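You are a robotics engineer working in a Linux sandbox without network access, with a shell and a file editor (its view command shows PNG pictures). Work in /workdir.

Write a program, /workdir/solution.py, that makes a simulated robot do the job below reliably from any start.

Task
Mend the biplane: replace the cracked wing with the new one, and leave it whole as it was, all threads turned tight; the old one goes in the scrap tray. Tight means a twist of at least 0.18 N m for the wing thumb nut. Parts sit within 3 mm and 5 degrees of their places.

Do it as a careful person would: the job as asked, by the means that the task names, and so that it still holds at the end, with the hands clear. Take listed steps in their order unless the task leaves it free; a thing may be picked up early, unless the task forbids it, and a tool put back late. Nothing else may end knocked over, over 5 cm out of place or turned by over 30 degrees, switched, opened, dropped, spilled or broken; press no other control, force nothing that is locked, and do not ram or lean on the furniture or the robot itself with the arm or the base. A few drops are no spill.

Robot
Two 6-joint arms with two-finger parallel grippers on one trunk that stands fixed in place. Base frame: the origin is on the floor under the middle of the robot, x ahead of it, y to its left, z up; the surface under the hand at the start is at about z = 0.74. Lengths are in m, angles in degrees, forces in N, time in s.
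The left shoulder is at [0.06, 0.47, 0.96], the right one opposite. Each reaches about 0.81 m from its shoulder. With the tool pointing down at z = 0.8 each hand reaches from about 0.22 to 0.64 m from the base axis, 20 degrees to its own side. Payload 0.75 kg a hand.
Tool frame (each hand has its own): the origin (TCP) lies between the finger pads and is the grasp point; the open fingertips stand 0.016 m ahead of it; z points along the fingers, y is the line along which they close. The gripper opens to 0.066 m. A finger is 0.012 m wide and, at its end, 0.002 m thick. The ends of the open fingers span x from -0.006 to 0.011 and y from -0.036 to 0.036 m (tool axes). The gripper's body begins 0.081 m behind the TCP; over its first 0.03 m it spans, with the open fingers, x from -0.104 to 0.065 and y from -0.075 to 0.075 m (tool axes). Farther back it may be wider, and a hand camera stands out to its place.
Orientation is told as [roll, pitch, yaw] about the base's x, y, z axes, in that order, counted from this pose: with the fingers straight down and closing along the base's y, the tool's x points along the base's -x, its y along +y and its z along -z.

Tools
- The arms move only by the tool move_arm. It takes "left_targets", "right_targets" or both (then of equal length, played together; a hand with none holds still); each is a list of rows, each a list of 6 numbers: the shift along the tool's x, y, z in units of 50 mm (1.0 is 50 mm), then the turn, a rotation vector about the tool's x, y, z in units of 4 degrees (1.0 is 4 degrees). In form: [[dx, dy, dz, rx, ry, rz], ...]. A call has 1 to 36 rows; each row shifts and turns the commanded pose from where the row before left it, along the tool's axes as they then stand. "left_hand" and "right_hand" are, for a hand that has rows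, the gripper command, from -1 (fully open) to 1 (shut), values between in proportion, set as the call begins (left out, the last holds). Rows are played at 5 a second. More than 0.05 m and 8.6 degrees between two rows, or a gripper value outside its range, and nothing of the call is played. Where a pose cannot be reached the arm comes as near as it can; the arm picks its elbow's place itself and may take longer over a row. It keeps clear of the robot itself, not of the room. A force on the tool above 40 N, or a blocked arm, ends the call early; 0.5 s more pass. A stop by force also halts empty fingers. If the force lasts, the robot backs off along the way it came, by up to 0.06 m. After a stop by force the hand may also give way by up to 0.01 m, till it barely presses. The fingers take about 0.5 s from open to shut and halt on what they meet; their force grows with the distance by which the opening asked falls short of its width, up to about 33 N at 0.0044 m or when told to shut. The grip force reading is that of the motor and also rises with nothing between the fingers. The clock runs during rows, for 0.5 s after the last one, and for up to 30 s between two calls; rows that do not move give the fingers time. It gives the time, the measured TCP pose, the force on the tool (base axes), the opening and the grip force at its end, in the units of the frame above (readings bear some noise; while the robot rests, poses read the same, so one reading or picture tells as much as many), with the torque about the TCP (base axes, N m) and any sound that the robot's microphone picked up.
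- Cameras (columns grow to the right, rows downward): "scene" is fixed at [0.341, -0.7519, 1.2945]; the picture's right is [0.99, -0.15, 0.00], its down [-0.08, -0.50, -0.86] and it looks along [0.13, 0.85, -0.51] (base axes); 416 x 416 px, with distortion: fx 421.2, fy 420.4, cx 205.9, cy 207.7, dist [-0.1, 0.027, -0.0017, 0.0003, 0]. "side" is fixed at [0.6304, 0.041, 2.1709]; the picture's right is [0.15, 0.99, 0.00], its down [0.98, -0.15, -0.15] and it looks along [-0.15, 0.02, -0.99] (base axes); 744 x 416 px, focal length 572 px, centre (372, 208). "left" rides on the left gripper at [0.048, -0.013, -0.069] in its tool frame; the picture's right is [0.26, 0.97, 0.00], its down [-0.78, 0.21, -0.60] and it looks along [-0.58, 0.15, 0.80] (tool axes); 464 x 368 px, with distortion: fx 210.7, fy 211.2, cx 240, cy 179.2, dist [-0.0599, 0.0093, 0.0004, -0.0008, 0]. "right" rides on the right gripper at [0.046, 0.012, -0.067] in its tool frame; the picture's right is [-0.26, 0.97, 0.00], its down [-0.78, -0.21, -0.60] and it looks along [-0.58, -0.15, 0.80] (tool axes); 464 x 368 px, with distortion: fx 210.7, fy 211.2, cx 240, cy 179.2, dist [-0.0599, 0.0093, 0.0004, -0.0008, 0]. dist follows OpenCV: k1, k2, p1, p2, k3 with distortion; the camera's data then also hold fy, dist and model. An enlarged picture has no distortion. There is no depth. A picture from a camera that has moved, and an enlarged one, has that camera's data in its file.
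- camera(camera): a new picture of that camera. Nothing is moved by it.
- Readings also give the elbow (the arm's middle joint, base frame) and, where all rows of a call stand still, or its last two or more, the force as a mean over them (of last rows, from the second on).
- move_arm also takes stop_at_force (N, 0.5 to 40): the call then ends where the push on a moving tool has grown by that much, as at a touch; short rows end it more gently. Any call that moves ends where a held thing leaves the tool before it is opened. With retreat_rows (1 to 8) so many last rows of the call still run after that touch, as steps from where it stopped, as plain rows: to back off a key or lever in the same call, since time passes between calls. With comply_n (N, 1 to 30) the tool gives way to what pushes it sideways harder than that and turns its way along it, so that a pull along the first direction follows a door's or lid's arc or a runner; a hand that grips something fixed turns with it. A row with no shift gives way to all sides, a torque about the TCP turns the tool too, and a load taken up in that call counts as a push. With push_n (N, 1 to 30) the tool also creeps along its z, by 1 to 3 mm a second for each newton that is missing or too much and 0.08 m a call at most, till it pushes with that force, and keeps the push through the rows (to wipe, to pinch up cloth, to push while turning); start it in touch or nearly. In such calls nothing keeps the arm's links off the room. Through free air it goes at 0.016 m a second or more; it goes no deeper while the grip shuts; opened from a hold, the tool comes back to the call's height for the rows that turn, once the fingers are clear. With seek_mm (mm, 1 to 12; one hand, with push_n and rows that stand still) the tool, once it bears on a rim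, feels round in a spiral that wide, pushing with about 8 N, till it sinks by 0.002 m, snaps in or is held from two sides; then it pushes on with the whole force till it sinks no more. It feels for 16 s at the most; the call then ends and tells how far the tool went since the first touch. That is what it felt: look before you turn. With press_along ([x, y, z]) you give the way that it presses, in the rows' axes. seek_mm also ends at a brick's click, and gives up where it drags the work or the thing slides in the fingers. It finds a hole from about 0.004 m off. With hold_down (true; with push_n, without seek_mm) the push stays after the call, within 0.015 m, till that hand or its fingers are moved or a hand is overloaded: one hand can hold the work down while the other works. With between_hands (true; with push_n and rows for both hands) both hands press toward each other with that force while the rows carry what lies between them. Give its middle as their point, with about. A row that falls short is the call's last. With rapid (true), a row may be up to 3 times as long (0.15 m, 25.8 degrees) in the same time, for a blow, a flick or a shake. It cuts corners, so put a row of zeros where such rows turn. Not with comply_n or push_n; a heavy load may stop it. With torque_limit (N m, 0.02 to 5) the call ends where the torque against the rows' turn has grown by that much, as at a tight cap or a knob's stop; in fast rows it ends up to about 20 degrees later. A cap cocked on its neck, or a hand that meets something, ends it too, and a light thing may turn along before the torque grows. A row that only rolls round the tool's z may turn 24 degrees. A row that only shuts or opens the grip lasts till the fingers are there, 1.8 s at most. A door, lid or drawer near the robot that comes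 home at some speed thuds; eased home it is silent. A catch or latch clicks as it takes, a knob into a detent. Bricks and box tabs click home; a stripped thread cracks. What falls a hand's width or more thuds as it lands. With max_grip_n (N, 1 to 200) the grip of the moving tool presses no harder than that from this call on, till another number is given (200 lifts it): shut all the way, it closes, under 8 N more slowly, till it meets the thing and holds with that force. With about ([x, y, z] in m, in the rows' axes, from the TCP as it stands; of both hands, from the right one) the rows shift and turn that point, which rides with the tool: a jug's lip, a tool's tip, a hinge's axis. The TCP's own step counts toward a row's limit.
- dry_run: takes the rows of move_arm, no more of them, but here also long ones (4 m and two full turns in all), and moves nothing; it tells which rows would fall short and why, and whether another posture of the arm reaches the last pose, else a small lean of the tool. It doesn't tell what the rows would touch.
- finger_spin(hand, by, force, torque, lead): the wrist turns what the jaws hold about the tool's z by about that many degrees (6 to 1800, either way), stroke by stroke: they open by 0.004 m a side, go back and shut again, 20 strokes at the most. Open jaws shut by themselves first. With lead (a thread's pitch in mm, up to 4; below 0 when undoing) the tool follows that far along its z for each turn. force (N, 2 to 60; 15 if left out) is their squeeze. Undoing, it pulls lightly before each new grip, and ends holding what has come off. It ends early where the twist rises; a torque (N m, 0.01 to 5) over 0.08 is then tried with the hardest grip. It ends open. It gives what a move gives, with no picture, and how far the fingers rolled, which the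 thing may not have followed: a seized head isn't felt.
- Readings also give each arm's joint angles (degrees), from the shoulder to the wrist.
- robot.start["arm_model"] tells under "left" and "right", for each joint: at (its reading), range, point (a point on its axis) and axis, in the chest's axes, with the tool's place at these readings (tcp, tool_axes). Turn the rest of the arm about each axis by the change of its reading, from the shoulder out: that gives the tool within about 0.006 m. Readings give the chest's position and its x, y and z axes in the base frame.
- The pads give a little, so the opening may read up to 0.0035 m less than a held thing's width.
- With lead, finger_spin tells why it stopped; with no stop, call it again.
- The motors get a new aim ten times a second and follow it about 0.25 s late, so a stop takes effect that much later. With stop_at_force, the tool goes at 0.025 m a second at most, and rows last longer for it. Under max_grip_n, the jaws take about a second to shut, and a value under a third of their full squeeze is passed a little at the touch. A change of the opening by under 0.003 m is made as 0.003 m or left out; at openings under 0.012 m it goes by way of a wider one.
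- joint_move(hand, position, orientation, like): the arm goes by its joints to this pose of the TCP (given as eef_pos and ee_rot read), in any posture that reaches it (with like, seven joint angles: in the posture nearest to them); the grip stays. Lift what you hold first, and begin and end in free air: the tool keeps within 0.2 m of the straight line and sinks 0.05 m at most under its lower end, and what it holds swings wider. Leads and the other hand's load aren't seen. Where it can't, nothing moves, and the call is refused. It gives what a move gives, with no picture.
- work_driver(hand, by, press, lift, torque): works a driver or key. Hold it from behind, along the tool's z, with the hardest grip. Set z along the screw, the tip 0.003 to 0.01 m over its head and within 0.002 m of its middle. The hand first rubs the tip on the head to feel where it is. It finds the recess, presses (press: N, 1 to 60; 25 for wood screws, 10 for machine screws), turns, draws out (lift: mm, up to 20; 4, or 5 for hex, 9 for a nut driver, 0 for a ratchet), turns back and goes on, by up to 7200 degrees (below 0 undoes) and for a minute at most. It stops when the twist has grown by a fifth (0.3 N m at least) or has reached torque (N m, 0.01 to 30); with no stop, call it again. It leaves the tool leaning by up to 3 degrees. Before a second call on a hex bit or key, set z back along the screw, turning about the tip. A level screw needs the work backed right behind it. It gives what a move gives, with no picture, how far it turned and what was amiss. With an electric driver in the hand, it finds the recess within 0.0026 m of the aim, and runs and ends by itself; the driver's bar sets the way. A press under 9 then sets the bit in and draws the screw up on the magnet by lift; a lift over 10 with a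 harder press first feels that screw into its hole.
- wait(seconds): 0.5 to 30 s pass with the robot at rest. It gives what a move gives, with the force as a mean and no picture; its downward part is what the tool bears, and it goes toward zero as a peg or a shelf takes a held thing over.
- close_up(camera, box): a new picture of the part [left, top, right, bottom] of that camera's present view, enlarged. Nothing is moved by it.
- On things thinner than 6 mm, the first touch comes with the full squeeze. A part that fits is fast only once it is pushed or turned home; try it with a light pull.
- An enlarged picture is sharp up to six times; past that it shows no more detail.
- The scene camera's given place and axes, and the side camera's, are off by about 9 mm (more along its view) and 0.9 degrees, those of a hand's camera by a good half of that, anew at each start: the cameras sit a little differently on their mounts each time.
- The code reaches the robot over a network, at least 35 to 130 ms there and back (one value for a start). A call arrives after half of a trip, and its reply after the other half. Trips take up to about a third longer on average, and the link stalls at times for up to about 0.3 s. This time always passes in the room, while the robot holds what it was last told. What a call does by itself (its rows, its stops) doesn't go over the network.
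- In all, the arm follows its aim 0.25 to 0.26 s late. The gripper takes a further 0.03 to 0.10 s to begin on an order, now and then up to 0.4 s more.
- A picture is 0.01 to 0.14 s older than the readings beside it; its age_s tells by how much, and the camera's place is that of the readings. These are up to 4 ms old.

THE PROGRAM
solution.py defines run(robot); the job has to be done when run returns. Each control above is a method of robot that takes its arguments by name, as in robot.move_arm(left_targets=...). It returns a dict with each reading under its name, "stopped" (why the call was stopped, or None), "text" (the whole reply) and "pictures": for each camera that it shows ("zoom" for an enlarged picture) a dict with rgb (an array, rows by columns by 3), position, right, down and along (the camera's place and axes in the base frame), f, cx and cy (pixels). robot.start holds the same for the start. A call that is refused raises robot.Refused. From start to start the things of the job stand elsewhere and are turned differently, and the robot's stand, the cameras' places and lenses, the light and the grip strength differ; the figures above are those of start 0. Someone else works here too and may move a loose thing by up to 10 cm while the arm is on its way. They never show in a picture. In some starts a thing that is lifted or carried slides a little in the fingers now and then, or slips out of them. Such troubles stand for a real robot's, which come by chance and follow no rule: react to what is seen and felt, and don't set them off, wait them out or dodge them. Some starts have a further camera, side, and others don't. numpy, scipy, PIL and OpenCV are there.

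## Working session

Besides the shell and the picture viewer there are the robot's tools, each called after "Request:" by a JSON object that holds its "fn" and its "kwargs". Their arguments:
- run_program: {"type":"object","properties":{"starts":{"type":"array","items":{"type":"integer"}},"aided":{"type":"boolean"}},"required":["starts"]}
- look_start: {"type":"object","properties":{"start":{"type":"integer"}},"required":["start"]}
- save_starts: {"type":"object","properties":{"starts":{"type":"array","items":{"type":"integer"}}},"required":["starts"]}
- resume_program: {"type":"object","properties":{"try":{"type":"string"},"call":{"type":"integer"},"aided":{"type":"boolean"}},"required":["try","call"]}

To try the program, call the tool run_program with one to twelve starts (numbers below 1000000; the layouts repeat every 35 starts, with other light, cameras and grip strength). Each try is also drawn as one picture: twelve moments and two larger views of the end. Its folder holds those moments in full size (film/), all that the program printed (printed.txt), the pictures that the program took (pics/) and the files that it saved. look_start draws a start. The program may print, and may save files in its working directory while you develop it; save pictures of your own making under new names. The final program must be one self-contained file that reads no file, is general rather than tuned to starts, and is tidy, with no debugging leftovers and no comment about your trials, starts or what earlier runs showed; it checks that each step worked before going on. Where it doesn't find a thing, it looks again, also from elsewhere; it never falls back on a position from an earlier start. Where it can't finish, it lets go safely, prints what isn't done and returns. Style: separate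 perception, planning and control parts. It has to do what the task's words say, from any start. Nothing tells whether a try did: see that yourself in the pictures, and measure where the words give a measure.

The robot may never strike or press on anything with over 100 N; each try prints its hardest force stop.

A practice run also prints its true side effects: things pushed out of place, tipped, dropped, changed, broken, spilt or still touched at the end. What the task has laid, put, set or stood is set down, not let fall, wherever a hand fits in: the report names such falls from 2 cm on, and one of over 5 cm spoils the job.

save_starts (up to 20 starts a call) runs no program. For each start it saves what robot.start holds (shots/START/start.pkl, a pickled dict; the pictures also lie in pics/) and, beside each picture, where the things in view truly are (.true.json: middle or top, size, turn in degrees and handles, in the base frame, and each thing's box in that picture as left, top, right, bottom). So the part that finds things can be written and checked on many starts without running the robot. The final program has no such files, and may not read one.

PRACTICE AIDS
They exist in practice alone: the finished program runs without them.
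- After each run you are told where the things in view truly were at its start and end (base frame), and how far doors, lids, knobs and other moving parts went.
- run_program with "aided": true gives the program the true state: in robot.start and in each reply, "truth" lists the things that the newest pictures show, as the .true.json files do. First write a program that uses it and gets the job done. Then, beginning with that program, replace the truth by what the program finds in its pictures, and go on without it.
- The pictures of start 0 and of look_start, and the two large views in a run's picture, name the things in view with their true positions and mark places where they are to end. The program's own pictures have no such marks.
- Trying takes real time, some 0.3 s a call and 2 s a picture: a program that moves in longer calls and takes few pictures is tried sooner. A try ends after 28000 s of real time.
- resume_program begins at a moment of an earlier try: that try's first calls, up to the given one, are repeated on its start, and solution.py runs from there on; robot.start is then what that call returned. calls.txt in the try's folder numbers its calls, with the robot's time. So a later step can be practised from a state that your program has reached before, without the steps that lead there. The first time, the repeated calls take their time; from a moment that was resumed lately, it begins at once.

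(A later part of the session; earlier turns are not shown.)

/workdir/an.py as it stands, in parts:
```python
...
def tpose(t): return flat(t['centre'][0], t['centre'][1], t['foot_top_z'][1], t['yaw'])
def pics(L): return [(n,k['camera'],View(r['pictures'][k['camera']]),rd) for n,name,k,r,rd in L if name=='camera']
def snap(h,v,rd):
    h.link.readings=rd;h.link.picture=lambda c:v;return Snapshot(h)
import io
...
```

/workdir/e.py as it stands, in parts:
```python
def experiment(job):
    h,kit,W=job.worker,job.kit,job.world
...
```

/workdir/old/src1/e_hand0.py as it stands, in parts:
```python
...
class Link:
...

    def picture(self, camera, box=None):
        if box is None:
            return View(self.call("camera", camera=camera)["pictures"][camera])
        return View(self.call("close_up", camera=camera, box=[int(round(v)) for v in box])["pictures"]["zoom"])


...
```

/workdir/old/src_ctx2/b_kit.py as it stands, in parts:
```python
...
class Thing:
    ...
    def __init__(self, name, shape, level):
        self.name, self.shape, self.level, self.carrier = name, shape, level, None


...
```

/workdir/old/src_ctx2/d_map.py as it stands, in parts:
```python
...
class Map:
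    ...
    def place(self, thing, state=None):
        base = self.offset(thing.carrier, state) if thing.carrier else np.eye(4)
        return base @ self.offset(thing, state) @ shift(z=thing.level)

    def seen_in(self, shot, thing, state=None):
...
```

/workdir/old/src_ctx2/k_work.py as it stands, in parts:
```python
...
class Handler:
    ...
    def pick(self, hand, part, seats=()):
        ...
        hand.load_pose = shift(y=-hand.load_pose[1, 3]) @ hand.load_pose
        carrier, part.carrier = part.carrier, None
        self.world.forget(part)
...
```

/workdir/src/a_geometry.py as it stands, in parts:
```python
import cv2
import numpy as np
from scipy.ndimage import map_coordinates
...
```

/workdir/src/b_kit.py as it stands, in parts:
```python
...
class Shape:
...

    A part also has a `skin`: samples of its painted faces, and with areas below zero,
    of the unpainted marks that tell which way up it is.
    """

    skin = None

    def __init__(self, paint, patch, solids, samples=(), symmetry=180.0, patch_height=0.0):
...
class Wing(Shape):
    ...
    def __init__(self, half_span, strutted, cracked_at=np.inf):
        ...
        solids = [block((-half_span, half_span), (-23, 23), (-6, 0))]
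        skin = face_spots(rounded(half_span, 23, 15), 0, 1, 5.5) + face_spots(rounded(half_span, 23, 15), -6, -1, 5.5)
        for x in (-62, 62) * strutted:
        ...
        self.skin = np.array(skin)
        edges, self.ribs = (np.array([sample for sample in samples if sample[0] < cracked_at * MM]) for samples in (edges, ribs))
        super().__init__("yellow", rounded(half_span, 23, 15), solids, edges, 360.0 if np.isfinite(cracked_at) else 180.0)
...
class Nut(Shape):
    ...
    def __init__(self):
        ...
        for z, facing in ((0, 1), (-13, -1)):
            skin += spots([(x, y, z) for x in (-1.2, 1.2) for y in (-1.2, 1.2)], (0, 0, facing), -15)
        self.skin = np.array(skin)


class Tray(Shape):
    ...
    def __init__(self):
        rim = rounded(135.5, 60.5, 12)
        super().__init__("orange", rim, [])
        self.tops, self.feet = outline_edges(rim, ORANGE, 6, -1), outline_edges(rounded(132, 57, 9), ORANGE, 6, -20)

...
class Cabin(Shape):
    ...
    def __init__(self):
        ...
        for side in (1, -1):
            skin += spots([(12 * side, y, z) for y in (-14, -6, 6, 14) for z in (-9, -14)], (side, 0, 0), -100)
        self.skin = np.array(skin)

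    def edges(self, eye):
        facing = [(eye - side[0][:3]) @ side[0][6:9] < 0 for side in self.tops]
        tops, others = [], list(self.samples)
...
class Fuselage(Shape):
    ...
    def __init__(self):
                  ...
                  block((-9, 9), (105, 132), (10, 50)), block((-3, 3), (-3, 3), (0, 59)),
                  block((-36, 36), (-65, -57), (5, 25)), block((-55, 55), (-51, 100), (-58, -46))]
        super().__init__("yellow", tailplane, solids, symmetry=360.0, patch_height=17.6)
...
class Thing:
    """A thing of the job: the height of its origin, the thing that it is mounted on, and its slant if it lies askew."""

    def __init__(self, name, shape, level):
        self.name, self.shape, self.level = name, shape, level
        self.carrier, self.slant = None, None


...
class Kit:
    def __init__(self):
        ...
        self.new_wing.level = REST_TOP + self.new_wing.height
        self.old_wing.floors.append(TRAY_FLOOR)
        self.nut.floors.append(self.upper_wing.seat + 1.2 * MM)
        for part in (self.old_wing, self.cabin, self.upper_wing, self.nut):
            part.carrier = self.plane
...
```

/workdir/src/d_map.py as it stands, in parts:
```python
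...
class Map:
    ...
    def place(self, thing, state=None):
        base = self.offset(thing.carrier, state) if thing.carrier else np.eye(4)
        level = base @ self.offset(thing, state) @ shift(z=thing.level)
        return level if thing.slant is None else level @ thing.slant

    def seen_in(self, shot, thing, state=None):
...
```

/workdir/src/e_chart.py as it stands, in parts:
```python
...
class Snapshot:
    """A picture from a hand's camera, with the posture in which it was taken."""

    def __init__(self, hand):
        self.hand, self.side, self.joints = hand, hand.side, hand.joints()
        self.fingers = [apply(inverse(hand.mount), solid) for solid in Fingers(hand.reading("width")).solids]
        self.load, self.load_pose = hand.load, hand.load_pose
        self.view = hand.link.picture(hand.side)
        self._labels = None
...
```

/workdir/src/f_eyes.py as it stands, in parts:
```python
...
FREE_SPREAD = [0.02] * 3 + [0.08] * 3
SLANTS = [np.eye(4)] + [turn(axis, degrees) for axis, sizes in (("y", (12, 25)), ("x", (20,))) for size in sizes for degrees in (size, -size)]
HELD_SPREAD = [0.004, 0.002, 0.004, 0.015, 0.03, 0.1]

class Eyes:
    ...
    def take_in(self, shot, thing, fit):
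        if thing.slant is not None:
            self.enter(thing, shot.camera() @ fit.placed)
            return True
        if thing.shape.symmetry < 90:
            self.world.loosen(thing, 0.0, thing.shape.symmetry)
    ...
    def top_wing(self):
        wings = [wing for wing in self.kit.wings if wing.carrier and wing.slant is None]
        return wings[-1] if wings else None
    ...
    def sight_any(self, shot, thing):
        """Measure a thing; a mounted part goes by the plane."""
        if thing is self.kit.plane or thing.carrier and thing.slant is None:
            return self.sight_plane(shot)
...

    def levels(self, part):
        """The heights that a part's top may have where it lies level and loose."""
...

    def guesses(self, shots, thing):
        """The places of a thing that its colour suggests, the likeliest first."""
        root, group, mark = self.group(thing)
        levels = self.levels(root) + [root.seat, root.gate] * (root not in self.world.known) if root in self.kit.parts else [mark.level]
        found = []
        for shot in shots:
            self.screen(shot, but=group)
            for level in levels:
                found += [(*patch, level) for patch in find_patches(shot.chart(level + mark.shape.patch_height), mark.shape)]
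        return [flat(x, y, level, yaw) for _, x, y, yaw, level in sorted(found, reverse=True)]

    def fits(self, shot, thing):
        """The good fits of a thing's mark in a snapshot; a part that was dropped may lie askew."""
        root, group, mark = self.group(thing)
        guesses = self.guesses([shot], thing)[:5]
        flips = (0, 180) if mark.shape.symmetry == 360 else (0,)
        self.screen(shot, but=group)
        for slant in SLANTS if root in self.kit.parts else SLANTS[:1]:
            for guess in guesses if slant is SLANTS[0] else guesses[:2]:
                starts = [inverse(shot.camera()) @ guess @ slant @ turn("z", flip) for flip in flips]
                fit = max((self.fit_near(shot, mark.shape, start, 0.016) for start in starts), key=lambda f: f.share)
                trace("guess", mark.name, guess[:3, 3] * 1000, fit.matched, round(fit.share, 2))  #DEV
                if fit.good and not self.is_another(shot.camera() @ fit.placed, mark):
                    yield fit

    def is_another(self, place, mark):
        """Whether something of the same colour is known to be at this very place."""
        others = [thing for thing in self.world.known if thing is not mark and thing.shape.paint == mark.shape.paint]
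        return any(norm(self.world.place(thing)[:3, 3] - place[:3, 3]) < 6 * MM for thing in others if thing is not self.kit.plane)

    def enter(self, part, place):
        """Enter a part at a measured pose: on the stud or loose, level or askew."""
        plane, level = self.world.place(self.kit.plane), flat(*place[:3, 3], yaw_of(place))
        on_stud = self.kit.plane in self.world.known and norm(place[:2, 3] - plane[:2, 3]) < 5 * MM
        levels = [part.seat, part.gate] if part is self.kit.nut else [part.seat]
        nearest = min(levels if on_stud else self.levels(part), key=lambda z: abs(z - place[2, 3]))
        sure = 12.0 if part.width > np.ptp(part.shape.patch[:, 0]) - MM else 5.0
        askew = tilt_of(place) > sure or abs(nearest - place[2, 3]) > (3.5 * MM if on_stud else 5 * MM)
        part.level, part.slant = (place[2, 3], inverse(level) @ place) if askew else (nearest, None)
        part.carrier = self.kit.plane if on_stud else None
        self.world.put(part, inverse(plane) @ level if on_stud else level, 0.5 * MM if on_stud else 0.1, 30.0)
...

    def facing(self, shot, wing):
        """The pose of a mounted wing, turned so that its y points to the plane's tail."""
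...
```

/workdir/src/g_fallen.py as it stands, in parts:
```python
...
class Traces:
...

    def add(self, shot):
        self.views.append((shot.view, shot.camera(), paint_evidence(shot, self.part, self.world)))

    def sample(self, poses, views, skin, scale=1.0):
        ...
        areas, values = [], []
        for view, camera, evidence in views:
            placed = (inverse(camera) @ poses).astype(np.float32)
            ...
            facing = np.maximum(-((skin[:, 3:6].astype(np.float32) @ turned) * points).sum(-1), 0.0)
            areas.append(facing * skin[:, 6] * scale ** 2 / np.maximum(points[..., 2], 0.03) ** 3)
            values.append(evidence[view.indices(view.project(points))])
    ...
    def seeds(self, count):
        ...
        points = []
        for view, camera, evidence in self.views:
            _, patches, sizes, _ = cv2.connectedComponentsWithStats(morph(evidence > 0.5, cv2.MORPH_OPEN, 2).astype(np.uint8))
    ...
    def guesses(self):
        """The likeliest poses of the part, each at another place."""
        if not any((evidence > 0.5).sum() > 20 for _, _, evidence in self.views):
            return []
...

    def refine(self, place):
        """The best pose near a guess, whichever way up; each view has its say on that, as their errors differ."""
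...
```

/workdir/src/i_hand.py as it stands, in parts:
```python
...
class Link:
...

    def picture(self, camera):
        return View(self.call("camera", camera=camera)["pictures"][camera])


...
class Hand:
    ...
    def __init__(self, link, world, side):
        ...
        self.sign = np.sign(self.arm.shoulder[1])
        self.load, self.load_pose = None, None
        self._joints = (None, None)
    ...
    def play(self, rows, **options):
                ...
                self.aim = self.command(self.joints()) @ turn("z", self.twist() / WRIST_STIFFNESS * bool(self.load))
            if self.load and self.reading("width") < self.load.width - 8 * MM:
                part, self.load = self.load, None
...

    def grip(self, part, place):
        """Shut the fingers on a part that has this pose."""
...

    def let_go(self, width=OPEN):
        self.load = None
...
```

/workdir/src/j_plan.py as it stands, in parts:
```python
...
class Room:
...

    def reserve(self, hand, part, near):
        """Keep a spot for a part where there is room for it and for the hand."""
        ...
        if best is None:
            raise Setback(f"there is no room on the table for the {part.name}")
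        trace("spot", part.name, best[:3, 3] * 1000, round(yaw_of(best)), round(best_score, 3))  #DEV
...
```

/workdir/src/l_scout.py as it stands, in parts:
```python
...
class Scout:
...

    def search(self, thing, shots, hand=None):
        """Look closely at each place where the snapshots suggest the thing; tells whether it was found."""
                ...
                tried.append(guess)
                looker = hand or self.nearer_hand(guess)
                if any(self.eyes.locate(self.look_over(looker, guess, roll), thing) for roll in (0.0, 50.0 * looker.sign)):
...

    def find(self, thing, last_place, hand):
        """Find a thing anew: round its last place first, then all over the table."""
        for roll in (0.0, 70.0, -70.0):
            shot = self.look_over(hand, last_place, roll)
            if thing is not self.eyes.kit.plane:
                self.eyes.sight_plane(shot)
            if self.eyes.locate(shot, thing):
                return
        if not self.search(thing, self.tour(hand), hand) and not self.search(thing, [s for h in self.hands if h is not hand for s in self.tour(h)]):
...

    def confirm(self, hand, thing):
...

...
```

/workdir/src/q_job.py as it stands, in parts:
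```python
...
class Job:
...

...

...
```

View /workdir/tmp/a.png

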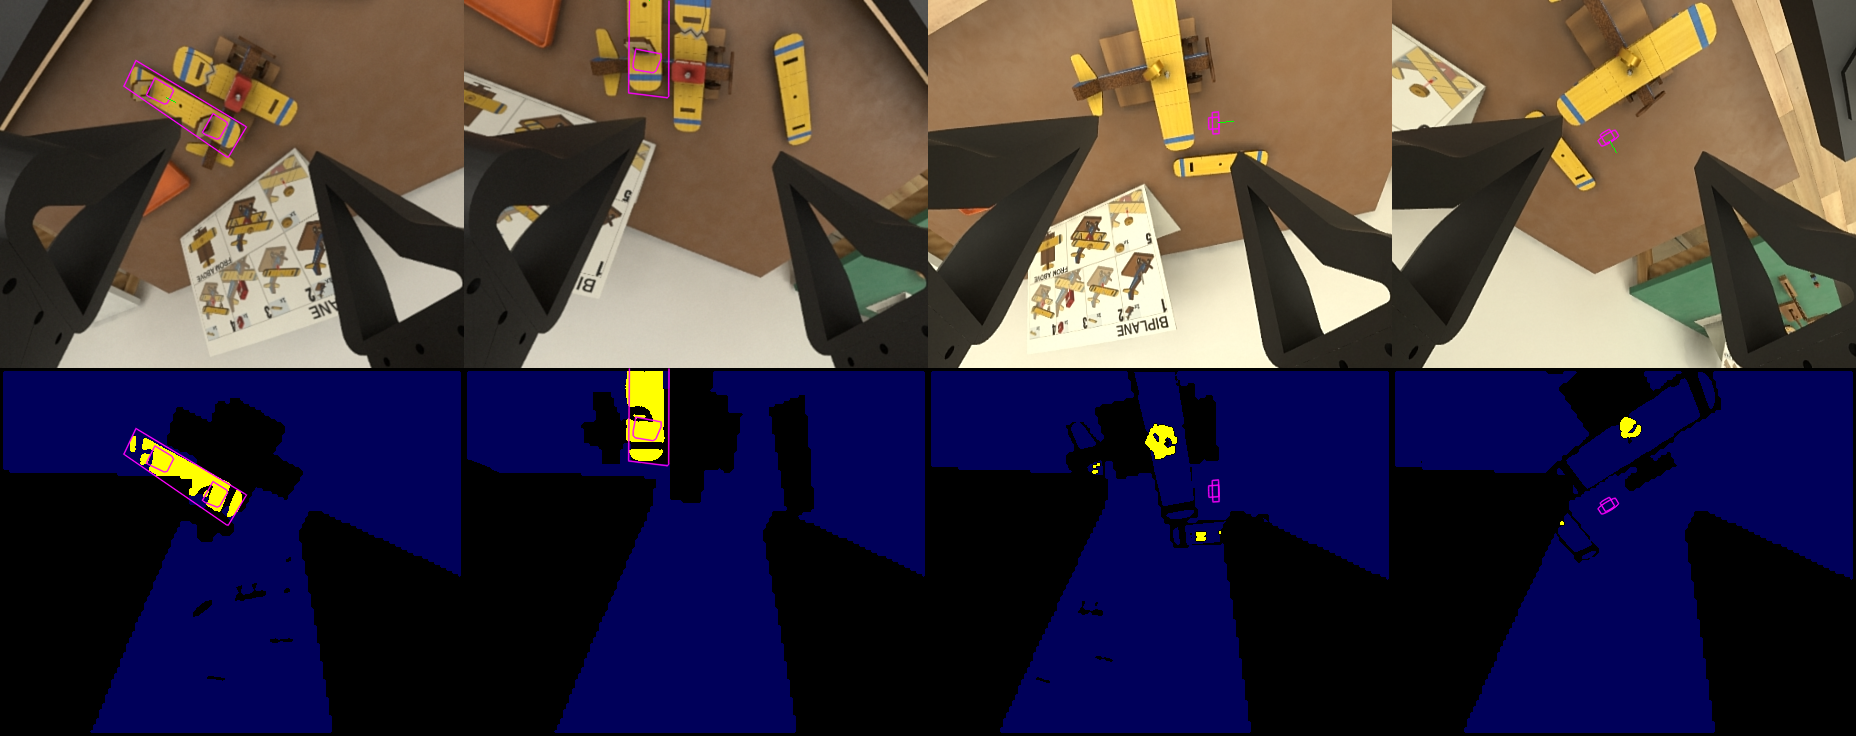

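```bash
cd /workdir; cat > tmp/e4.py <<'EOF'
import sys; sys.path.insert(0,'.')
from ed import *
# ---- kit
sub('kit','''    A part also has a `skin`: samples of its painted faces, and with areas below zero,
    of the unpainted marks that tell which way up it is.
    """

    skin = None
''','''    The first solid is the painted one. A part also has a `skin`: samples of its painted faces and, with areas
    below zero, of its unpainted marks; and `pinches`: the point, direction and width of ways to grip it.
    """

    skin, pinches, reversible = None, (), False
''')
between('kit','        skin = face_spots(rounded(half_span','        edges, self.ribs =','''        self.shape_board(half_span, strutted, solids)
''')
sub('kit','''        self.shape_board(half_span, strutted, solids)
''','''        skin, self.reversible = [], not strutted
        for z, facing in ((0, 1), (-6, -1)):
            skin += face_spots(rounded(half_span, 23, 15), z, facing, 5.5)
            skin += spots([(a * (half_span - 18), y, z) for a in (1, -1) for y in range(-15, 16, 6)], (0, 0, facing), -100)
        self.pinches = [((x, 0, -3), (0, 1, 0), 46) for x in (0, 28, -28, 80, -80)]
        self.pinches += [((x, y, -3), (0, 0, 1), 6) for x in (20, -20, 80, -80) for y in (13, -13)]
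        for x in (-62, 62) * strutted:
            solids.append(np.vstack([block((x - 3, x + 3), (-15, 15), (-42, -6)), block((x - 3, x + 3), (-12, 12), (-48, -42))]))
            skin += spots([(x, y, z) for y in (-11, 11) for z in (-8, -14, -20)], (0, 0, -1), -120)
            self.pinches += [((x, y, -39), (1, 0, 0), 6) for y in (-9, 0, 9)]
        self.skin = np.array(skin)
''')
sub('kit','''            skin += spots([(x, y, z) for x in (-1.2, 1.2) for y in (-1.2, 1.2)], (0, 0, facing), -15)
        self.skin = np.array(skin)
''','''            skin += spots([(x, y, z) for x in (-1.2, 1.2) for y in (-1.2, 1.2)], (0, 0, facing), -15)
        self.skin = np.array(skin)
        self.pinches = [((0, 0, -4), (np.cos(angle), np.sin(angle), 0), 28) for angle in angles[:6] + np.radians(15)]
''')
sub('kit','''(side, 0, 0), -100)
        self.skin = np.array(skin)
''','''(side, 0, 0), -100)
        self.skin = np.array(skin)
        self.pinches = [((x, 0, z), (0, 1, 0), 45) for x, z in ((0, -18), (0, -9), (0, -27), (6, -18), (-6, -18))]
        self.pinches += [((0, y, z), (1, 0, 0), 24) for y, z in ((0, -18), (0, -9), (0, -27), (12, -18), (-12, -18))]
''')
sub('kit','''        super().__init__("orange", rim, [])
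''','''        walls = [block((s * 130, s * 135), (-60, 60), (-22, 0)) for s in (1, -1)]
        walls += [block((-135, 135), (s * 55, s * 60), (-22, 0)) for s in (1, -1)]
        super().__init__("orange", rim, walls)
''')
sub('kit','''block((-55, 55), (-51, 100), (-58, -46))]''','''block((-55, 55), (-51, 100), (-58, -46)),
                  block((-34, 34), (-50, -22), (-46, -14)), block((-9, 9), (-24, 90), (-46, -2))]''')
sub('kit','''the height of its origin, the thing that it is mounted on, and its slant if it lies askew."""''','''the height of its origin, and the thing that it is mounted on."""''')
sub('kit','''        self.name, self.shape, self.level = name, shape, level
        self.carrier, self.slant = None, None
''','''        self.name, self.shape, self.level, self.carrier = name, shape, level, None
''')
sub('kit','''        self.old_wing.floors.append(TRAY_FLOOR)
''','''        self.old_wing.floors.append(TRAY_FLOOR)
''')
# ---- map
sub('map','''        level = base @ self.offset(thing, state) @ shift(z=thing.level)
        return level if thing.slant is None else level @ thing.slant
''','''        return base @ self.offset(thing, state) @ shift(z=thing.level)
''')
# ---- chart
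sub('chart','''    def __init__(self, hand):
        self.hand, self.side''','''    def __init__(self, hand, box=None):
        self.hand, self.side''')
sub('chart','hand.link.picture(hand.side)','hand.link.picture(hand.side, box)')
sub('chart','''"""A picture from a hand's camera, with''','''"""A picture from a hand's camera, or an enlarged part of it, with''')
sub('hand','''    def picture(self, camera):
        return View(self.call("camera", camera=camera)["pictures"][camera])
''','''    def picture(self, camera, box=None):
        if box is None:
            return View(self.call("camera", camera=camera)["pictures"][camera])
        return View(self.call("close_up", camera=camera, box=[int(side) for side in box])["pictures"]["zoom"])
''')
# ---- hand
sub('hand','self.load, self.load_pose = None, None','self.load, self.load_pose, self.load_width = None, None, 0.0')
sub('hand','self.reading("width") < self.load.width - 8 * MM','self.reading("width") < max(self.load_width - 8 * MM, 1.5 * MM)')
between('hand','    def grip(self, part, place):','    def let_go','''    def grip(self, part, place, width=None):
        """Shut the fingers on a part that has this pose."""
        self.load_width, opening = width or part.width, self.reading("width")
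        self.set_grip(0.0)
        if abs(self.reading("width") - self.load_width) > 4 * MM:
            self.set_grip(opening)
            raise Setback(f"the fingers did not close on the {part.name}")
        self.load, self.load_pose = part, inverse(self.pose()) @ place

''')
sub('hand','self.load_width, opening = width or part.width, self.reading("width")','self.load_width = width or part.width')
sub('hand','self.set_grip(opening)','self.set_grip(min(self.load_width + 0.024, OPEN))')
# ---- eyes
sub('eyes','''SLANTS = [np.eye(4)] + [turn(axis, degrees) for axis, sizes in (("y", (12, 25)), ("x", (20,))) for size in sizes for degrees in (size, -size)]
''','')
sub('eyes','''        if thing.slant is not None:
            self.enter(thing, shot.camera() @ fit.placed)
            return True
''','')
sub('eyes',' if wing.carrier and wing.slant is None]',' if wing.carrier]')
sub('eyes','thing.carrier and thing.slant is None:','thing.carrier:')
between('eyes','    def levels(self, part):','    def facing(','''    def guesses(self, shots, thing):
        """The places of a level thing that its colour suggests, the likeliest first."""
        _, group, mark = self.group(thing)
        found = []
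        for shot in shots:
            self.screen(shot, but=group)
            found += find_patches(shot.chart(mark.level + mark.shape.patch_height), mark.shape)
        return [flat(x, y, mark.level, yaw) for _, x, y, yaw in sorted(found, reverse=True)]

    def best_fit(self, shot, shape, place, radius):
        """The fit of a shape near a pose, either way round."""
        flips = (0, 180) if shape.symmetry == 360 else (0,)
        starts = [inverse(shot.camera()) @ place @ turn("z", flip) for flip in flips]
        return max((self.fit_near(shot, shape, start, radius) for start in starts), key=lambda fit: fit.share)

    def is_another(self, place, mark):
        """Whether something of the same colour is known to be at this very place."""
        others = [thing for thing in self.world.known if thing is not mark and thing.shape.paint == mark.shape.paint]
        return any(norm(self.world.place(thing)[:3, 3] - place[:3, 3]) < 6 * MM for thing in others if thing is not self.kit.plane)

    def locate(self, shot, thing):
        """Find a level thing anywhere in a snapshot and enter it in the map; tells whether it was found."""
        root, group, mark = self.group(thing)
        before, was_known = self.world.place(root), root in self.world.known
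        for guess in self.guesses([shot], thing):
            self.screen(shot, but=group)
            fit = self.best_fit(shot, mark.shape, guess, 0.016)
            place = shot.camera() @ fit.placed
            trace("guess", mark.name, guess[:3, 3] * 1000, fit.matched, round(fit.share, 2))  #DEV
            if not fit.good or self.is_another(place, mark):
                continue
            if mark is not root:
                place = self.facing(shot, fit.placed) @ inverse(self.world.offset(mark))
            self.world.put(root, place, 0.1, 30.0)
            fit.placed = fit.placed @ turn("z", nearest_turn(self.world.seen_in(shot, mark), fit.placed, mark.shape.symmetry))
            if self.world.update(shot, mark, fit, most_surprise=60):
                return True
            self.world.put(root, before)
            if not was_known:
                self.world.forget(root)
        return False

    def on_stud(self, place):
        """Whether a part with this pose has the stud through its hole."""
        return norm(place[:2, 3] - self.world.place(self.kit.plane)[:2, 3]) < 6 * MM

    def enter_if_level(self, shots, part, guess):
        """Enter a part near a guess if it lies level and the right way up, loose or on the stud; tells whether it does."""
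        if guess[2, 2] < 0.9:
            return False
        places = []
        for shot in shots:
            self.screen(shot)
            fit = self.best_fit(shot, part.shape, flat(*guess[:3, 3], yaw_of(guess)), 6 * MM)
            places += [shot.camera() @ fit.placed] * bool(fit.good)
        if not places:
            return False
        place = places[0] @ turn("z", nearest_turn(self.world.place(part), places[0], part.shape.symmetry))
        on_stud, plane = self.on_stud(place), self.world.place(self.kit.plane)
        levels = [floor + part.height for floor in part.floors if floor < TRAY_RIM]
        levels = [part.seat] + [part.gate] * (part is self.kit.nut) if on_stud else levels
        height, tilt = np.median([(other[2, 3], tilt_of(other)) for other in places], 0)
        level = min(levels, key=lambda z: abs(z - height))
        trace("level?", part.name, len(places), place[:3, 3] * 1000, round(height * 1000, 1), round(tilt, 1), "on stud", on_stud)  #DEV
        if tilt > (4.0 if part in self.kit.wings else 10.0) or abs(level - height) > (3.5 * MM if on_stud else 5 * MM):
            return False
        part.level, part.carrier = level, self.kit.plane if on_stud else None
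        if on_stud:
            self.world.put(part, turn("z", yaw_of(inverse(plane) @ place)), 0.3 * MM, 5.0)
        else:
            self.world.put(part, place, 0.005, 5.0)
        return True

''')
sub('kit','''        self.old_wing.floors.append(TRAY_FLOOR)
''','''        self.old_wing.floors.append(TRAY_FLOOR)
        self.new_wing.floors.append(REST_TOP)
''')
# ---- fallen
sub('fallen','areas.append(facing * skin[:, 6] * scale ** 2 / np.maximum(points[..., 2], 0.03) ** 3)','areas.append(weight * scale ** 2 * skin[:, 6] * facing / np.linalg.norm(points, axis=-1))')
sub('fallen','for view, camera, evidence in views:','for view, camera, evidence, weight in views:')
sub('fallen','for view, camera, evidence in self.views:','for view, camera, evidence, _ in self.views:')
sub('fallen','for _, _, evidence in self.views):','for _, _, evidence, _ in self.views):')
sub('fallen','''    def add(self, shot):
        self.views.append((shot.view, shot.camera(), paint_evidence(shot, self.part, self.world)))
''','''    def add(self, shot, weight=1.0):
        self.views.append((shot.view, shot.camera(), paint_evidence(shot, self.part, self.world), weight))
''')
between('fallen','    def refine(self, place):',None,'''    def turned(self, place, rotations):
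        return np.array([place @ shift(*self.middle) @ pose(rotation) @ shift(*-self.middle) for rotation in rotations])

    def polish(self, place):
        """The best pose close to this one."""
        poses, scores = self.climb(np.array([place] * 3), self.views, np.geomspace(2 * MM, 0.3 * MM, 10), budget=120)
        return poses[np.argmax(scores)]

    def refine(self, place):
        """The best pose near a guess, whichever way up; each view has its own say on that, as their errors differ."""
        poses, scores = self.climb(self.turned(place, RESTING), self.views, np.geomspace(0.2 * self.radii.max(), MM, 10), 3)
        best = self.polish(poses[np.argmax(scores)])
        poses = np.array([self.polish(option) for option in self.turned(best, [np.eye(3), TOOL_DOWN])])
        votes = sum(self.climb(poses, [view], [0.7 * MM] * 4, budget=60)[1] for view in self.views)
        trace("refine", self.part.name, votes / votes.max(), [round(float(self.match(p)), 2) for p in poses])  #DEV
        best = poses[np.argmax(votes)]
        return self.turned(best, [TOOL_DOWN])[0] if self.part.shape.reversible and best[2, 2] < 0 else best


''')
# ---- plan
between('plan','    def reserve(self, hand, part, near):',None,'''    def free_spot(self, hand, part, lying, hold, near, pull=0.02):
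        """A pose of a part on the table, shifted and turned from `lying`, with room for it and for the hand."""
        distances = self.distances(hand, [part], on_bare_table=True)
        cells = CELLS[::2, ::2].reshape(-1, 2)
        cells = cells[distances[0, ::2, ::2].ravel() > 0.02]
        offsets = cells - hand.arm.shoulder[:2]
        radii, bearings = np.linalg.norm(offsets, axis=1), np.degrees(np.arctan2(offsets[:, 1], offsets[:, 0]))
        costs = 0.1 * np.maximum(abs(radii - 0.41) - 0.08, 0) + pull * np.linalg.norm(cells - near[:2], axis=1)
        body = apply(lying, np.vstack([underside(part), *part.shape.solids, apply(hold, HAND_POINTS)]))
        options = []
        for yaw in np.arange(-180, 180, 15):
            usable = np.flatnonzero((abs(radii - 0.41) < 0.13) & (abs(wrap(yaw - bearings)) < 95))
            gaps = self.clearance(distances, apply(turn("z", yaw), body) + np.pad(cells[usable], ((0, 0), (0, 1)))[:, None])
            scores = np.where(gaps > 0.01, np.minimum(gaps, 0.04) - costs[usable], -np.inf)
            options += [(scores[k], yaw, *cells[usable[k]]) for k in np.argsort(-scores)[:40:8] if scores[k] > -np.inf]
        for _, yaw, x, y in sorted(options, reverse=True):
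            spot = flat(x, y, 0.0, yaw) @ lying
            if hand.reaches(spot @ hold, margin=2.0) and hand.reaches(at_height(spot @ hold, TRANSIT), margin=1.0):
                trace("spot", part.name, spot[:3, 3] * 1000, yaw, round(_, 3))  #DEV
                return spot
        return None

    def reserve(self, hand, part, near):
        """Keep a spot on which to set a part down."""
        spot = self.free_spot(hand, part, shift(z=TABLE + part.height), grasp(part), near)
        if spot is None:
            raise Setback(f"there is no room on the table for the {part.name}")
        self.spots[part] = spot


''')
# ---- scout
between('scout','    def find(self, thing','    def confirm','''    def find(self, thing, last_place, hand):
        """Find the plane or the tray anew: round its last place first, then all over the table."""
        if any(self.eyes.locate(self.look_over(hand, last_place, roll), thing) for roll in (0.0, 70.0, -70.0)):
            return
        if not any(self.search(thing, self.tour(looker)) for looker in sorted(self.hands, key=lambda other: other is not hand)):
            raise Setback(f"the {thing.name} is nowhere to be seen")

''')
sub('scout','''        """Measure a thing from above, or find it anew if it has moved."""''','''        """Measure a thing from above."""''')
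sub('scout','''            self.find(thing, place, hand)

    def glance''','''            raise Lost(thing, place)

    def glance''')
sub('scout','def search(self, thing, shots, hand=None):','def search(self, thing, shots):')
sub('scout','looker = hand or self.nearer_hand(guess)','looker = self.nearer_hand(guess)')
# ---- work
sub('work','None if part.carrier or part.slant is not None else place','None if part.carrier else place')
sub('work','carrier, part.carrier, part.slant = part.carrier, None, None','carrier, part.carrier = part.carrier, None')
EOF
python3 tmp/e4.py
cat > src/k_regrasp.py <<'EOF'
# =============================================================================
# Planning: how to grip a fallen part so that it can be set down more upright
# =============================================================================

PINCH_PLAY = 0.02
TILTS = np.array([(turn("y", lean) @ turn("x", side))[:3, :3] @ TOOL_DOWN
                  for lean in np.arange(-56, 45, 4) for side in np.arange(-60, 61, 7.5)])


def hand_outline(opening):
    """Points of the fingers at an opening, of the camera and of the gripper's body; and the room that each needs."""
    points = [(x, side * (opening / MM / 2 + y), 16 - back)
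              for back in (0, 6, 12, 19, 26, 34, 42, 52, 64, 78) for side in (1, -1) for y in (0, 2.5 + 0.45 * back)
              for x in np.linspace(-2 - 0.36 * back, 8.5 + 0.2 * back, 2 + back // 12)]
    points = np.vstack([np.array(points) * MM, lattice((40, 68), (-35, 35), -54), lattice((-104, 65), (-75, 75), -81)])
    return points, 0.5 * MM + 0.07 * (FINGERTIP - points[:, 2])


def gaps_to(solids, points):
    """About how far each point is from the nearest of some convex solids."""
    gaps = np.full(points.shape[:-1], 0.05)
    for solid in solids:
        near = ((points > solid.min(0) - 0.01) & (points < solid.max(0) + 0.01)).all(-1)
        faces = ConvexHull(solid).equations
        gaps[near] = np.minimum(gaps[near], (points[near] @ faces[:, :3].T + faces[:, 3]).max(-1, initial=-1.0))
    return gaps


def pinch_poses(point, direction):
    """The tool's poses in a part's frame that close the fingers on a point along a direction, and their depths."""
    across = np.cross(direction, np.eye(3)[np.argmin(np.abs(direction))])
    return [(pose(np.c_[across * side, np.multiply(direction, side), np.cross(across, direction)], np.array(point) * MM)
             @ turn("y", angle) @ shift(x=-3 * MM, z=depth - FINGERTIP), depth)
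            for side in (1, -1) for angle in np.arange(0, 360, 5) for depth in np.array([1.5, 4, 8, 13]) * MM]


def tilts_on_table(part, holds, width):
    """For each grasp and each of the tool's tilts, how far from upright the part touches the table before the hand does."""
    points, margins = hand_outline(width + PINCH_PLAY)
    ups = holds[:, :3, :3] @ TILTS[:, 2].T
    part_low = (np.vstack(part.shape.solids) @ ups).min(1) - np.einsum("ni,nik->nk", holds[:, :3, 3], ups)
    hand_low = (points @ TILTS[:, 2].T - margins[:, None]).min(0)
    upright = abs(ups[:, 2]) if part.shape.reversible else ups[:, 2]
    tilts = np.degrees(np.arccos(np.clip(upright, -1, 1))) + 0.08 * np.degrees(np.arccos(-TILTS[:, 2, 2]))
    return np.where(hand_low > part_low, tilts, np.inf)


class Regrasp:
    """Chooses grasps that are clear of everything known, and poses in which to let go."""

    def __init__(self, room):
        self.room, self.world = room, room.world

    def solids(self, but=None):
        return [apply(self.world.place(thing), solid) for thing in self.world.known if thing is not but for solid in thing.shape.solids]

    def clearances(self, hand, tools, opening, solids):
        """How much room to spare the hand has at each of these poses; below zero where it would touch something."""
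        outline, margins = hand_outline(opening)
        points = outline @ tools[:, :3, :3].swapaxes(1, 2) + tools[:, None, :3, 3]
        to_tall_things = self.room.clearance(self.room.distances(hand, self.world.known), points) - CELL
        gaps = np.minimum((gaps_to(solids, points) - margins).min(1), to_tall_things)
        return np.where((points[..., 2] - margins).min(1) > TABLE, gaps, -1.0)

    def grasps(self, hand, part, place):
        """The grasps within reach of a part at this pose, the most promising first: pose in its frame, and width."""
        others, own = self.solids(), [apply(place, solid) for solid in part.shape.solids]
        middle, options = np.vstack(part.shape.solids).mean(0), []
        for point, direction, width in part.shape.pinches:
            holds, depths = map(np.array, zip(*pinch_poses(point, direction)))
            leans = np.degrees(np.arccos(np.clip(-(place @ holds)[:, 2, 2], -1, 1)))
            holds, depths, leans, opening = holds[leans < 56], depths[leans < 56], leans[leans < 56], width * MM + PINCH_PLAY
            if len(holds):
                gaps = np.minimum(self.clearances(hand, place @ holds, opening, others + own),
                                  self.clearances(hand, place @ holds @ shift(z=-0.04), opening, others))
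                scores = (1500 * np.minimum(gaps, 5 * MM) + 1000 * np.minimum(depths, 8 * MM) - 0.1 * leans
                          - 150 * norm(np.array(point) * MM - middle) - tilts_on_table(part, holds, width * MM).min(1))
                options += [(score, hold, width * MM) for score, hold in zip(scores[gaps > 0], holds[gaps > 0]) if score > -np.inf]
        for score, hold, width in sorted(options, key=lambda option: -option[0])[:400]:
            if all(hand.reaches(tool, margin=1.5) for tool in (place @ hold, at_height(place @ hold @ shift(z=-0.05), TRANSIT))):
                trace("regrasp", len(options), round(score, 1), "width", width, "at", apply(hold, (0.003, 0, 0.016)) * 1000, "lean", round(tilt_of(place @ hold)))  #DEV
                yield hold, width

    def landing(self, hand, near, pull):
        """The pose of the tool at which the held part touches a free spot, as nearly upright as may be."""
        part, hold = hand.load, inverse(hand.load_pose)
        tilts = tilts_on_table(part, hold[None], hand.load_width)[0]
        for k in np.argsort(tilts)[:12]:
            lying = pose(TILTS[k]) @ hand.load_pose
            lying = shift(z=TABLE - apply(lying, np.vstack(part.shape.solids))[:, 2].min()) @ lying
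            spot = self.room.free_spot(hand, part, lying, hold, near, pull) if tilts[k] < np.inf else None
            if spot is not None:
                trace("landing", round(np.degrees(np.arccos(spot[2, 2]))), "lean", round(tilt_of(spot @ hold)))  #DEV
                return spot @ hold
        raise Setback(f"there is no room on the table for the {part.name}")


EOF
cat > src/p_salvage.py <<'EOF'
# =============================================================================
# Control: finding a part that has fallen or been moved, and setting it upright
# =============================================================================

LEAST_MATCH = 0.45


class Salvage:
    """Looks for a part from several sides, and turns it step by step till it lies ready for its usual grasp."""

    def __init__(self, handler):
        self.kit, self.scout, self.room = handler.kit, handler.scout, handler.room
        self.eyes, self.world, self.plans = handler.eyes, handler.world, Regrasp(handler.room)

    def snapshot(self, hand, point=None, size=0.0):
        """A snapshot in which the known things are measured anew; enlarged round a point if what is there is small."""
        shot = Snapshot(hand)
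        for thing in self.world.known:
            if not thing.carrier:
                self.eyes.sight_any(shot, thing)
        if point is None:
            return shot
        seen = apply(inverse(shot.camera()), point)
        half = (size + 0.06) * shot.view.focal[0] / norm(seen)
        middle = np.clip(shot.view.project(seen), half, (shot.view.width - half, shot.view.height - half))
        return Snapshot(hand, np.r_[middle - half, middle + half]) if half < 120 else shot

    def circle(self, hand, point, size=None):
        """Snapshots of a point from three sides: close ones of a thing of this size, or else wide ones."""
        self.scout.clear_for(hand)
        shots = []
        for roll in (-110.0, 0.0, 110.0):
            heading = bearing(hand.outward(point)) + roll
            back, height = (0.11, max(TRANSIT, point[2] + 0.11)) if size else (0.06, LOOKOUT)
            goal = hand.within_reach(flat(*point[:2], height, heading) @ down(-back, 0, 0, 0))
            if self.plans.clearances(hand, goal[None], OPEN, [])[0] < 0.015:
                goal = at_height(goal, LOOKOUT)
            hand.travel(goal, goal[2, 3])
            shots.append(self.snapshot(hand, point if size else None, size))
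        return shots

    def surveys(self, hands, near):
        yield self.circle(hands[0], near)
        for hand in hands:
            yield self.scout.tour(hand)

    def look_closely(self, part, hands, point):
        """The traces of a part near a point, its pose, and the snapshots; None if it is not there."""
        hand = hands[0] if hands[0].radius(point) < 0.66 else self.scout.nearer_hand(shift(*point))
        shots = self.circle(hand, point, np.ptp(part.shape.patch) / 2)
        traces = Traces(part, self.world, shots)
        for guess in traces.guesses()[:2]:
            place = traces.refine(guess)
            report_guess(self, traces, place)  #DEV
            if traces.match(place) > LEAST_MATCH:
                return traces, place, shots
        return None

    def find(self, part, hands, near):
        """Look round the last place of a part first, then all over the table."""
        tried = []
        for shots in self.surveys(hands, near):
            traces = Traces(part, self.world, shots)
            guesses = [guess for guess in traces.guesses() if traces.match(guess) > LEAST_MATCH / 2]
            for point in [apply(guess, traces.middle) for guess in guesses[:3]]:
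                trace("candidate", point * 1000, [round(float(traces.match(g)), 2) for g in guesses])  #DEV
                if all(norm(point - other) > 0.04 for other in tried):
                    tried.append(point)
                    found = self.look_closely(part, hands, point)
                    if found:
                        return found
        raise Setback(f"the {part.name} is nowhere to be seen")

    def lies_ready(self, part, hands, place, shots):
        """Whether a part sits on the stud, or lies so that its usual grasp works; if so it is entered in the map."""
        if not self.eyes.enter_if_level(shots, part, place):
            return False
        tools = np.array([self.world.place(part) @ grasp(part, flip) for flip in turns_of(part.shape)])
        for hand in hands if part is self.kit.old_wing else hands[:1]:
            gaps = self.plans.clearances(hand, shift(z=2 * MM) @ tools, OPEN, self.plans.solids(but=part))
            gaps = [gap for gap, tool in zip(gaps, tools) if hand.reaches(shift(z=0.03) @ tool, margin=3.0)]
            if part.carrier or gaps and min(gaps) > 3 * MM:
                return True
        self.world.forget(part)
        return False

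    def take_up(self, hand, traces, place, hold, width):
        """Grip a part, following its traces on the way to it, and lift it; tells whether it lay as was thought."""
        self.scout.clear_for(hand)
        hand.set_grip(OPEN)
        for distance in (0.06, 0.025):
            hand.travel(place @ hold @ shift(z=-distance), TRANSIT)
            traces.add(Snapshot(hand), weight=0.15 / distance)
            hand.set_grip(width + PINCH_PLAY)
            before, place = place, traces.polish(place)
            trace("polish", difference(place, before) * S6, round(float(traces.match(place)), 2))  #DEV
            if traces.match(place) < LEAST_MATCH / 2 or norm(difference(place, before)[:3]) > 0.012:
                return False
        hand.ease(place @ hold, step=0.008)
        hand.servo(lambda: place @ hold, MM, twist=2.0, tries=5)
        hand.grip(traces.part, place, width)
        trace("gripped", hand.reading("width"), hand.miss(place @ hold) * S6)  #DEV
        if not self.eyes.on_stud(place):
            hand.ease(hand.pose() @ shift(z=-0.03), step=0.008)
        hand.ease(hand.within_reach(at_height(hand.pose(), TRANSIT)), step=0.01)
        return True

    def set_down(self, hand, near, pull):
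        """Set the held part on a free spot as nearly upright as may be; gives the place."""
        goal = self.plans.landing(hand, near, pull)
        hand.travel(shift(z=0.025) @ goal, TRANSIT)
        hand.ease(shift(z=-3 * MM) @ goal)
        trace("landed", hand.miss(goal) * S6, hand.reading("ft_force"))  #DEV
        place = hand.pose() @ hand.load_pose
        hand.let_go(hand.load_width + PINCH_PLAY)
        hand.ease(hand.within_reach(hand.pose() @ shift(z=-0.05)), step=0.008)
        hand.rise(TRANSIT)
        hand.set_grip(OPEN)
        return place

    def turn_up(self, hands, traces, place, passed_over):
        """Move a part to a free spot, within reach of the first hand and more upright; gives its new place."""
        for hand in hands:
            for hold, width in islice(self.plans.grasps(hand, traces.part, place), passed_over, None):
                if not self.take_up(hand, traces, place, hold, width):
                    hand.rise(TRANSIT)
                    return place
                stays = hand is hands[0] or traces.part is self.kit.old_wing
                return self.set_down(hand, *((place[:3, 3], 0.02) if stays else (hands[0].arm.shoulder, 0.3)))
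        raise Setback(f"the {traces.part.name} lies where the hands cannot get at it")

    def restore(self, part, hands, near):
        """Get a part back into the map, for the first of these hands to work with."""
        self.world.forget(part)
        part.carrier, failures = None, 0
        for _ in range(8):
            found = self.look_closely(part, hands, near) or self.find(part, hands, near)
            traces, place, shots = found
            if self.lies_ready(part, hands, place, shots):
                return
            try:
                near = apply(self.turn_up(hands, traces, place, 5 * failures), traces.middle)
            except Setback as trouble:
                print(f"Setback: {trouble}.")
                trace("SETBACK", trouble)  #DEV
                failures += 1
                near = apply(trouble.last_place if isinstance(trouble, Dropped) else place, traces.middle)
                for hand in hands:
                    self.back_off(hand)
        raise Setback(f"the {part.name} cannot be set upright")

    def back_off(self, hand):
        if hand.load:
            self.set_down(hand, hand.pose()[:3, 3], 0.02)
        elif hand.pose()[2, 3] < TRANSIT - 0.01:
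            hand.ease(hand.within_reach(hand.pose() @ shift(z=-0.04)), step=0.008)
            hand.rise(TRANSIT)
        if hand.reading("width") < OPEN - 3 * MM:
            hand.set_grip(OPEN)


EOF
cat > tmp/e5.py <<'EOF'
import sys; sys.path.insert(0,'.')
from ed import *
sub('geometry','import cv2\n','from itertools import islice\n\nimport cv2\n')
sub('job','''        self.nut_work = NutWork(self.handler)
''','''        self.nut_work, self.salvage = NutWork(self.handler), Salvage(self.handler)
''')
sub('job','return part.slant is None and norm(places','return norm(places')
between('job','    def scrap_old_wing','    def put_on_nut','''    def is_scrapped(self):
        wing, tray = self.kit.old_wing, self.kit.tray
        corners = apply(inverse(self.world.place(tray)) @ self.world.place(wing), wing.shape.solids[0])
        return wing in self.world.known and (abs(corners[:, :2]) < tray.shape.patch.max(0)).all()

    def scrap_old_wing(self):
        wing, tray, hand = self.kit.old_wing, self.kit.tray, self.helper
        if not self.is_scrapped():
            if not hand.load and not self.worker.load:
                at_hand = not wing.carrier and self.scout.nearer_hand(self.world.place(wing)) is hand
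                self.handler.pick(hand if at_hand else self.worker, wing)
            if self.worker.load:
                hand_over(self.worker, hand, self.eyes)
            self.handler.taken_from[wing] = None
            self.scout.confirm(hand, tray)
            places = [at_height(self.world.place(tray), TRAY_FLOOR + wing.height) @ turn("z", yaw) for yaw in (0, 180)]
            best = self.room.best_tool(hand, [place @ inverse(hand.load_pose) for place in places], but=[tray])
            self.handler.put(hand, places[best], TRAY_FLOOR, within=tray)
        for thing in (tray, wing):
            self.scout.confirm(hand, thing)
        if not self.is_scrapped():
            raise Setback("the cracked wing does not lie in the scrap tray")

    def put_on(self, part):
        if part.carrier:
            return
        if self.worker.load is not part:
            self.handler.pick(self.worker, part, self.handler.seats(part))
        self.handler.mount(self.worker)

''')
between('job','    def recover(self','    def attempt','''    def recover(self, setback):
        """Get ready to try a step again: empty the hands if need be, and find what is missing."""
        if isinstance(setback, Dropped) and not setback.thing.carrier:
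            self.world.put(setback.thing, setback.last_place)
            self.world.forget(setback.thing)
            self.missing[setback.thing] = setback.last_place
        elif type(setback) is Lost:
            self.missing[setback.thing.carrier or setback.thing] = setback.last_place
        for hand in self.hands:
            if type(setback) is not Lost or hand.load and (hand.load.carrier or setback.thing in self.kit.parts):
                self.handler.unload(hand)
        for thing, last_place in list(self.missing.items()):
            if thing in self.kit.parts:
                self.salvage.restore(thing, (self.worker, self.helper), last_place[:3, 3])
            elif thing is self.kit.tray:
                self.scout.find(thing, last_place, self.helper)
            else:
                self.find_plane(last_place)
            report_found(self, thing)  #DEV
            del self.missing[thing]

    def find_plane(self, last_place):
        """Find the plane after someone else has moved it, and take that as its place."""
        before = self.world.place(self.kit.plane)
        self.scout.find(self.kit.plane, last_place, self.worker)
        if self.plane_home is not None:
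            self.plane_home = self.world.place(self.kit.plane) @ inverse(before) @ self.plane_home

''')
sub('dev',"keep = dict(r) if name=='camera' else","keep = dict(r) if name in('camera','close_up') else")
sub('dev','def run(robot):','''def report_guess(s,T,p):
    t=TRUTH.get(NAMES.get(T.part.name,T.part.name),{})
    trace('GUESS',T.part.name,'centre',(apply(p,(0,0,-T.part.height/2))*1000).round(),'yaw',round(yaw_of(p)),'tilt',round(np.degrees(np.arccos(p[2,2]))),'match',round(float(T.match(p)),2),'truth',[t.get(k) for k in('centre','yaw','tilt')])
    save(JOB[0],f'g{len(LOG)+BASE[0]}',99)
JOB=[None]
def save(job,tag,number):
    f=open(f'ck_{tag}.pkl','wb');pickle.dump((len(LOG)+BASE[0],number),f);d=Dump(f);d.robot=job.link.robot;d.dump((job,TRUTH));f.close()
def run(robot):''')
sub('dev','''    f=open(f'ck_{number}.pkl','wb');pickle.dump((len(LOG)+BASE[0],number),f);d=Dump(f);d.robot=job.link.robot;d.dump((job,TRUTH));f.close()
''','''    save(job,number,number)
''')
sub('dev','''        experiment(job)''','''        JOB[0]=job
        if BLOB:
            for a,b in zip(job.kit.things,Kit().things): a.shape=b.shape;a.floors=getattr(b,'floors',None)
            job.salvage=Salvage(job.handler)
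            for h in job.hands: h.load_width=h.load.width if h.load else 0.0
        experiment(job)''')
EOF
python3 tmp/e5.py
cat > e_drop.py <<'EOF'
def drop(job,part,rng,where=None):
    """Practice only: let a part fall from a tilted hand, and see whether the program gets it back."""
    h=job.worker
    job.attempt(lambda: job.handler.pick(h,part))
    P=job.world.place(job.kit.plane)
    for _ in range(50):
        near=rng.random()<NEAR[0] if where is None else where
        xy=P[:2,3]+rng.normal(size=2)*.03 if near else np.array([rng.uniform(.33,.5),rng.uniform(.25,.5)])
        goal=down(*xy,TRANSIT+rng.uniform(-.02,.03),bearing(h.outward(np.r_[xy,0]))+rng.uniform(-90,90),rng.uniform(-60,50))@turn('x',rng.uniform(-50,50))
        low=apply(goal@h.load_pose,np.vstack(part.shape.solids))[:,2].min()
        goal=shift(z=max(0.875-low,0))@goal
        if h.reaches(goal,3): break
    h.travel(goal,TRANSIT)
    last=h.pose()@h.load_pose
    h.let_go();h.play([STILL]*5)
    trace('##### DROP',part.name,'near',near,last[:3,3]*1000)
    setback=Dropped(part,last)
    job.world.put(part,last);job.world.forget(part);job.missing[part]=last
    save(job,f'd{len(LOG)+BASE[0]}',99)
    try: job.recover(setback)
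    except Setback as e: trace('##### FAILED',e);return False
    Snapshot(h);tt(NAMES.get(part.name,part.name))
    return True
NEAR=[0.3]
EOF
cp e_drop.py e.py; cat >> e.py <<'EOF'
def experiment(job):
    rng=np.random.default_rng(1);k=job.kit
    for part in (k.nut,k.cabin,k.new_wing,k.upper_wing):
        if not drop(job,part,rng,False): break
EOF
sh build.sh; python3 lint.py; grep -n slant src/*.py | grep -v fallen; sed -i "s/h.link.picture=lambda c:v/h.link.picture=lambda c,b=None:v/; s/View(r\['pictures'\]\[k\['camera'\]\]),rd)$/View(list(r['pictures'].values())[0]),rd)/" an.py; grep -n "shot_at" -A1 an.py; python3 tmp/f1.py
```

```text
undefined {}
unused ['persistent_id', 'persistent_load', 'run', 'sys', 'time', 'truth']
39:def shot_at(job,L,n):
40-    _,name,k,r,rd=L[n];h=job.hands[SIDES.index(k['camera'])];return snap(h,View(list(r['pictures'].values())[0]),rd)
  guess [377. -46. 758.] z [-0.1   0.18  0.98] x [0.92 0.39 0.03] match 0.61
refine upper wing [1.    0.789] [0.69, 0.55]
034_start62 [379. -45. 759.] z [-0.2   0.26  0.95] x [0.9  0.42 0.08] match 0.69 times 0.5 1.1 1.0Traceback (most recent call last):
  File "/workdir/tmp/f1.py", line 29, in <module>
    case('034_start62',3,'upper_wing',[168,170],'tmp/a.png')
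    ~~~~^^^^^^^^^^^^^^^^^^^^^^^^^^^^^^^^^^^^^^^^^^^^^^^^^^^^
  File "/workdir/tmp/f1.py", line 27, in case
    p=T.refine(G[0]);print(run,*desc(T,p),'times',round(t1-t,1),round(t2-t1,1),round(time.time()-t2,1));show(T,p,name)
                                                                                                        ~~~~^^^^^^^^^^
  File "/workdir/tmp/f1.py", line 8, in show
    for v,cam,ev in T.views:
        ^^^^^^^^
ValueError: too many values to unpack (expected 3)
```

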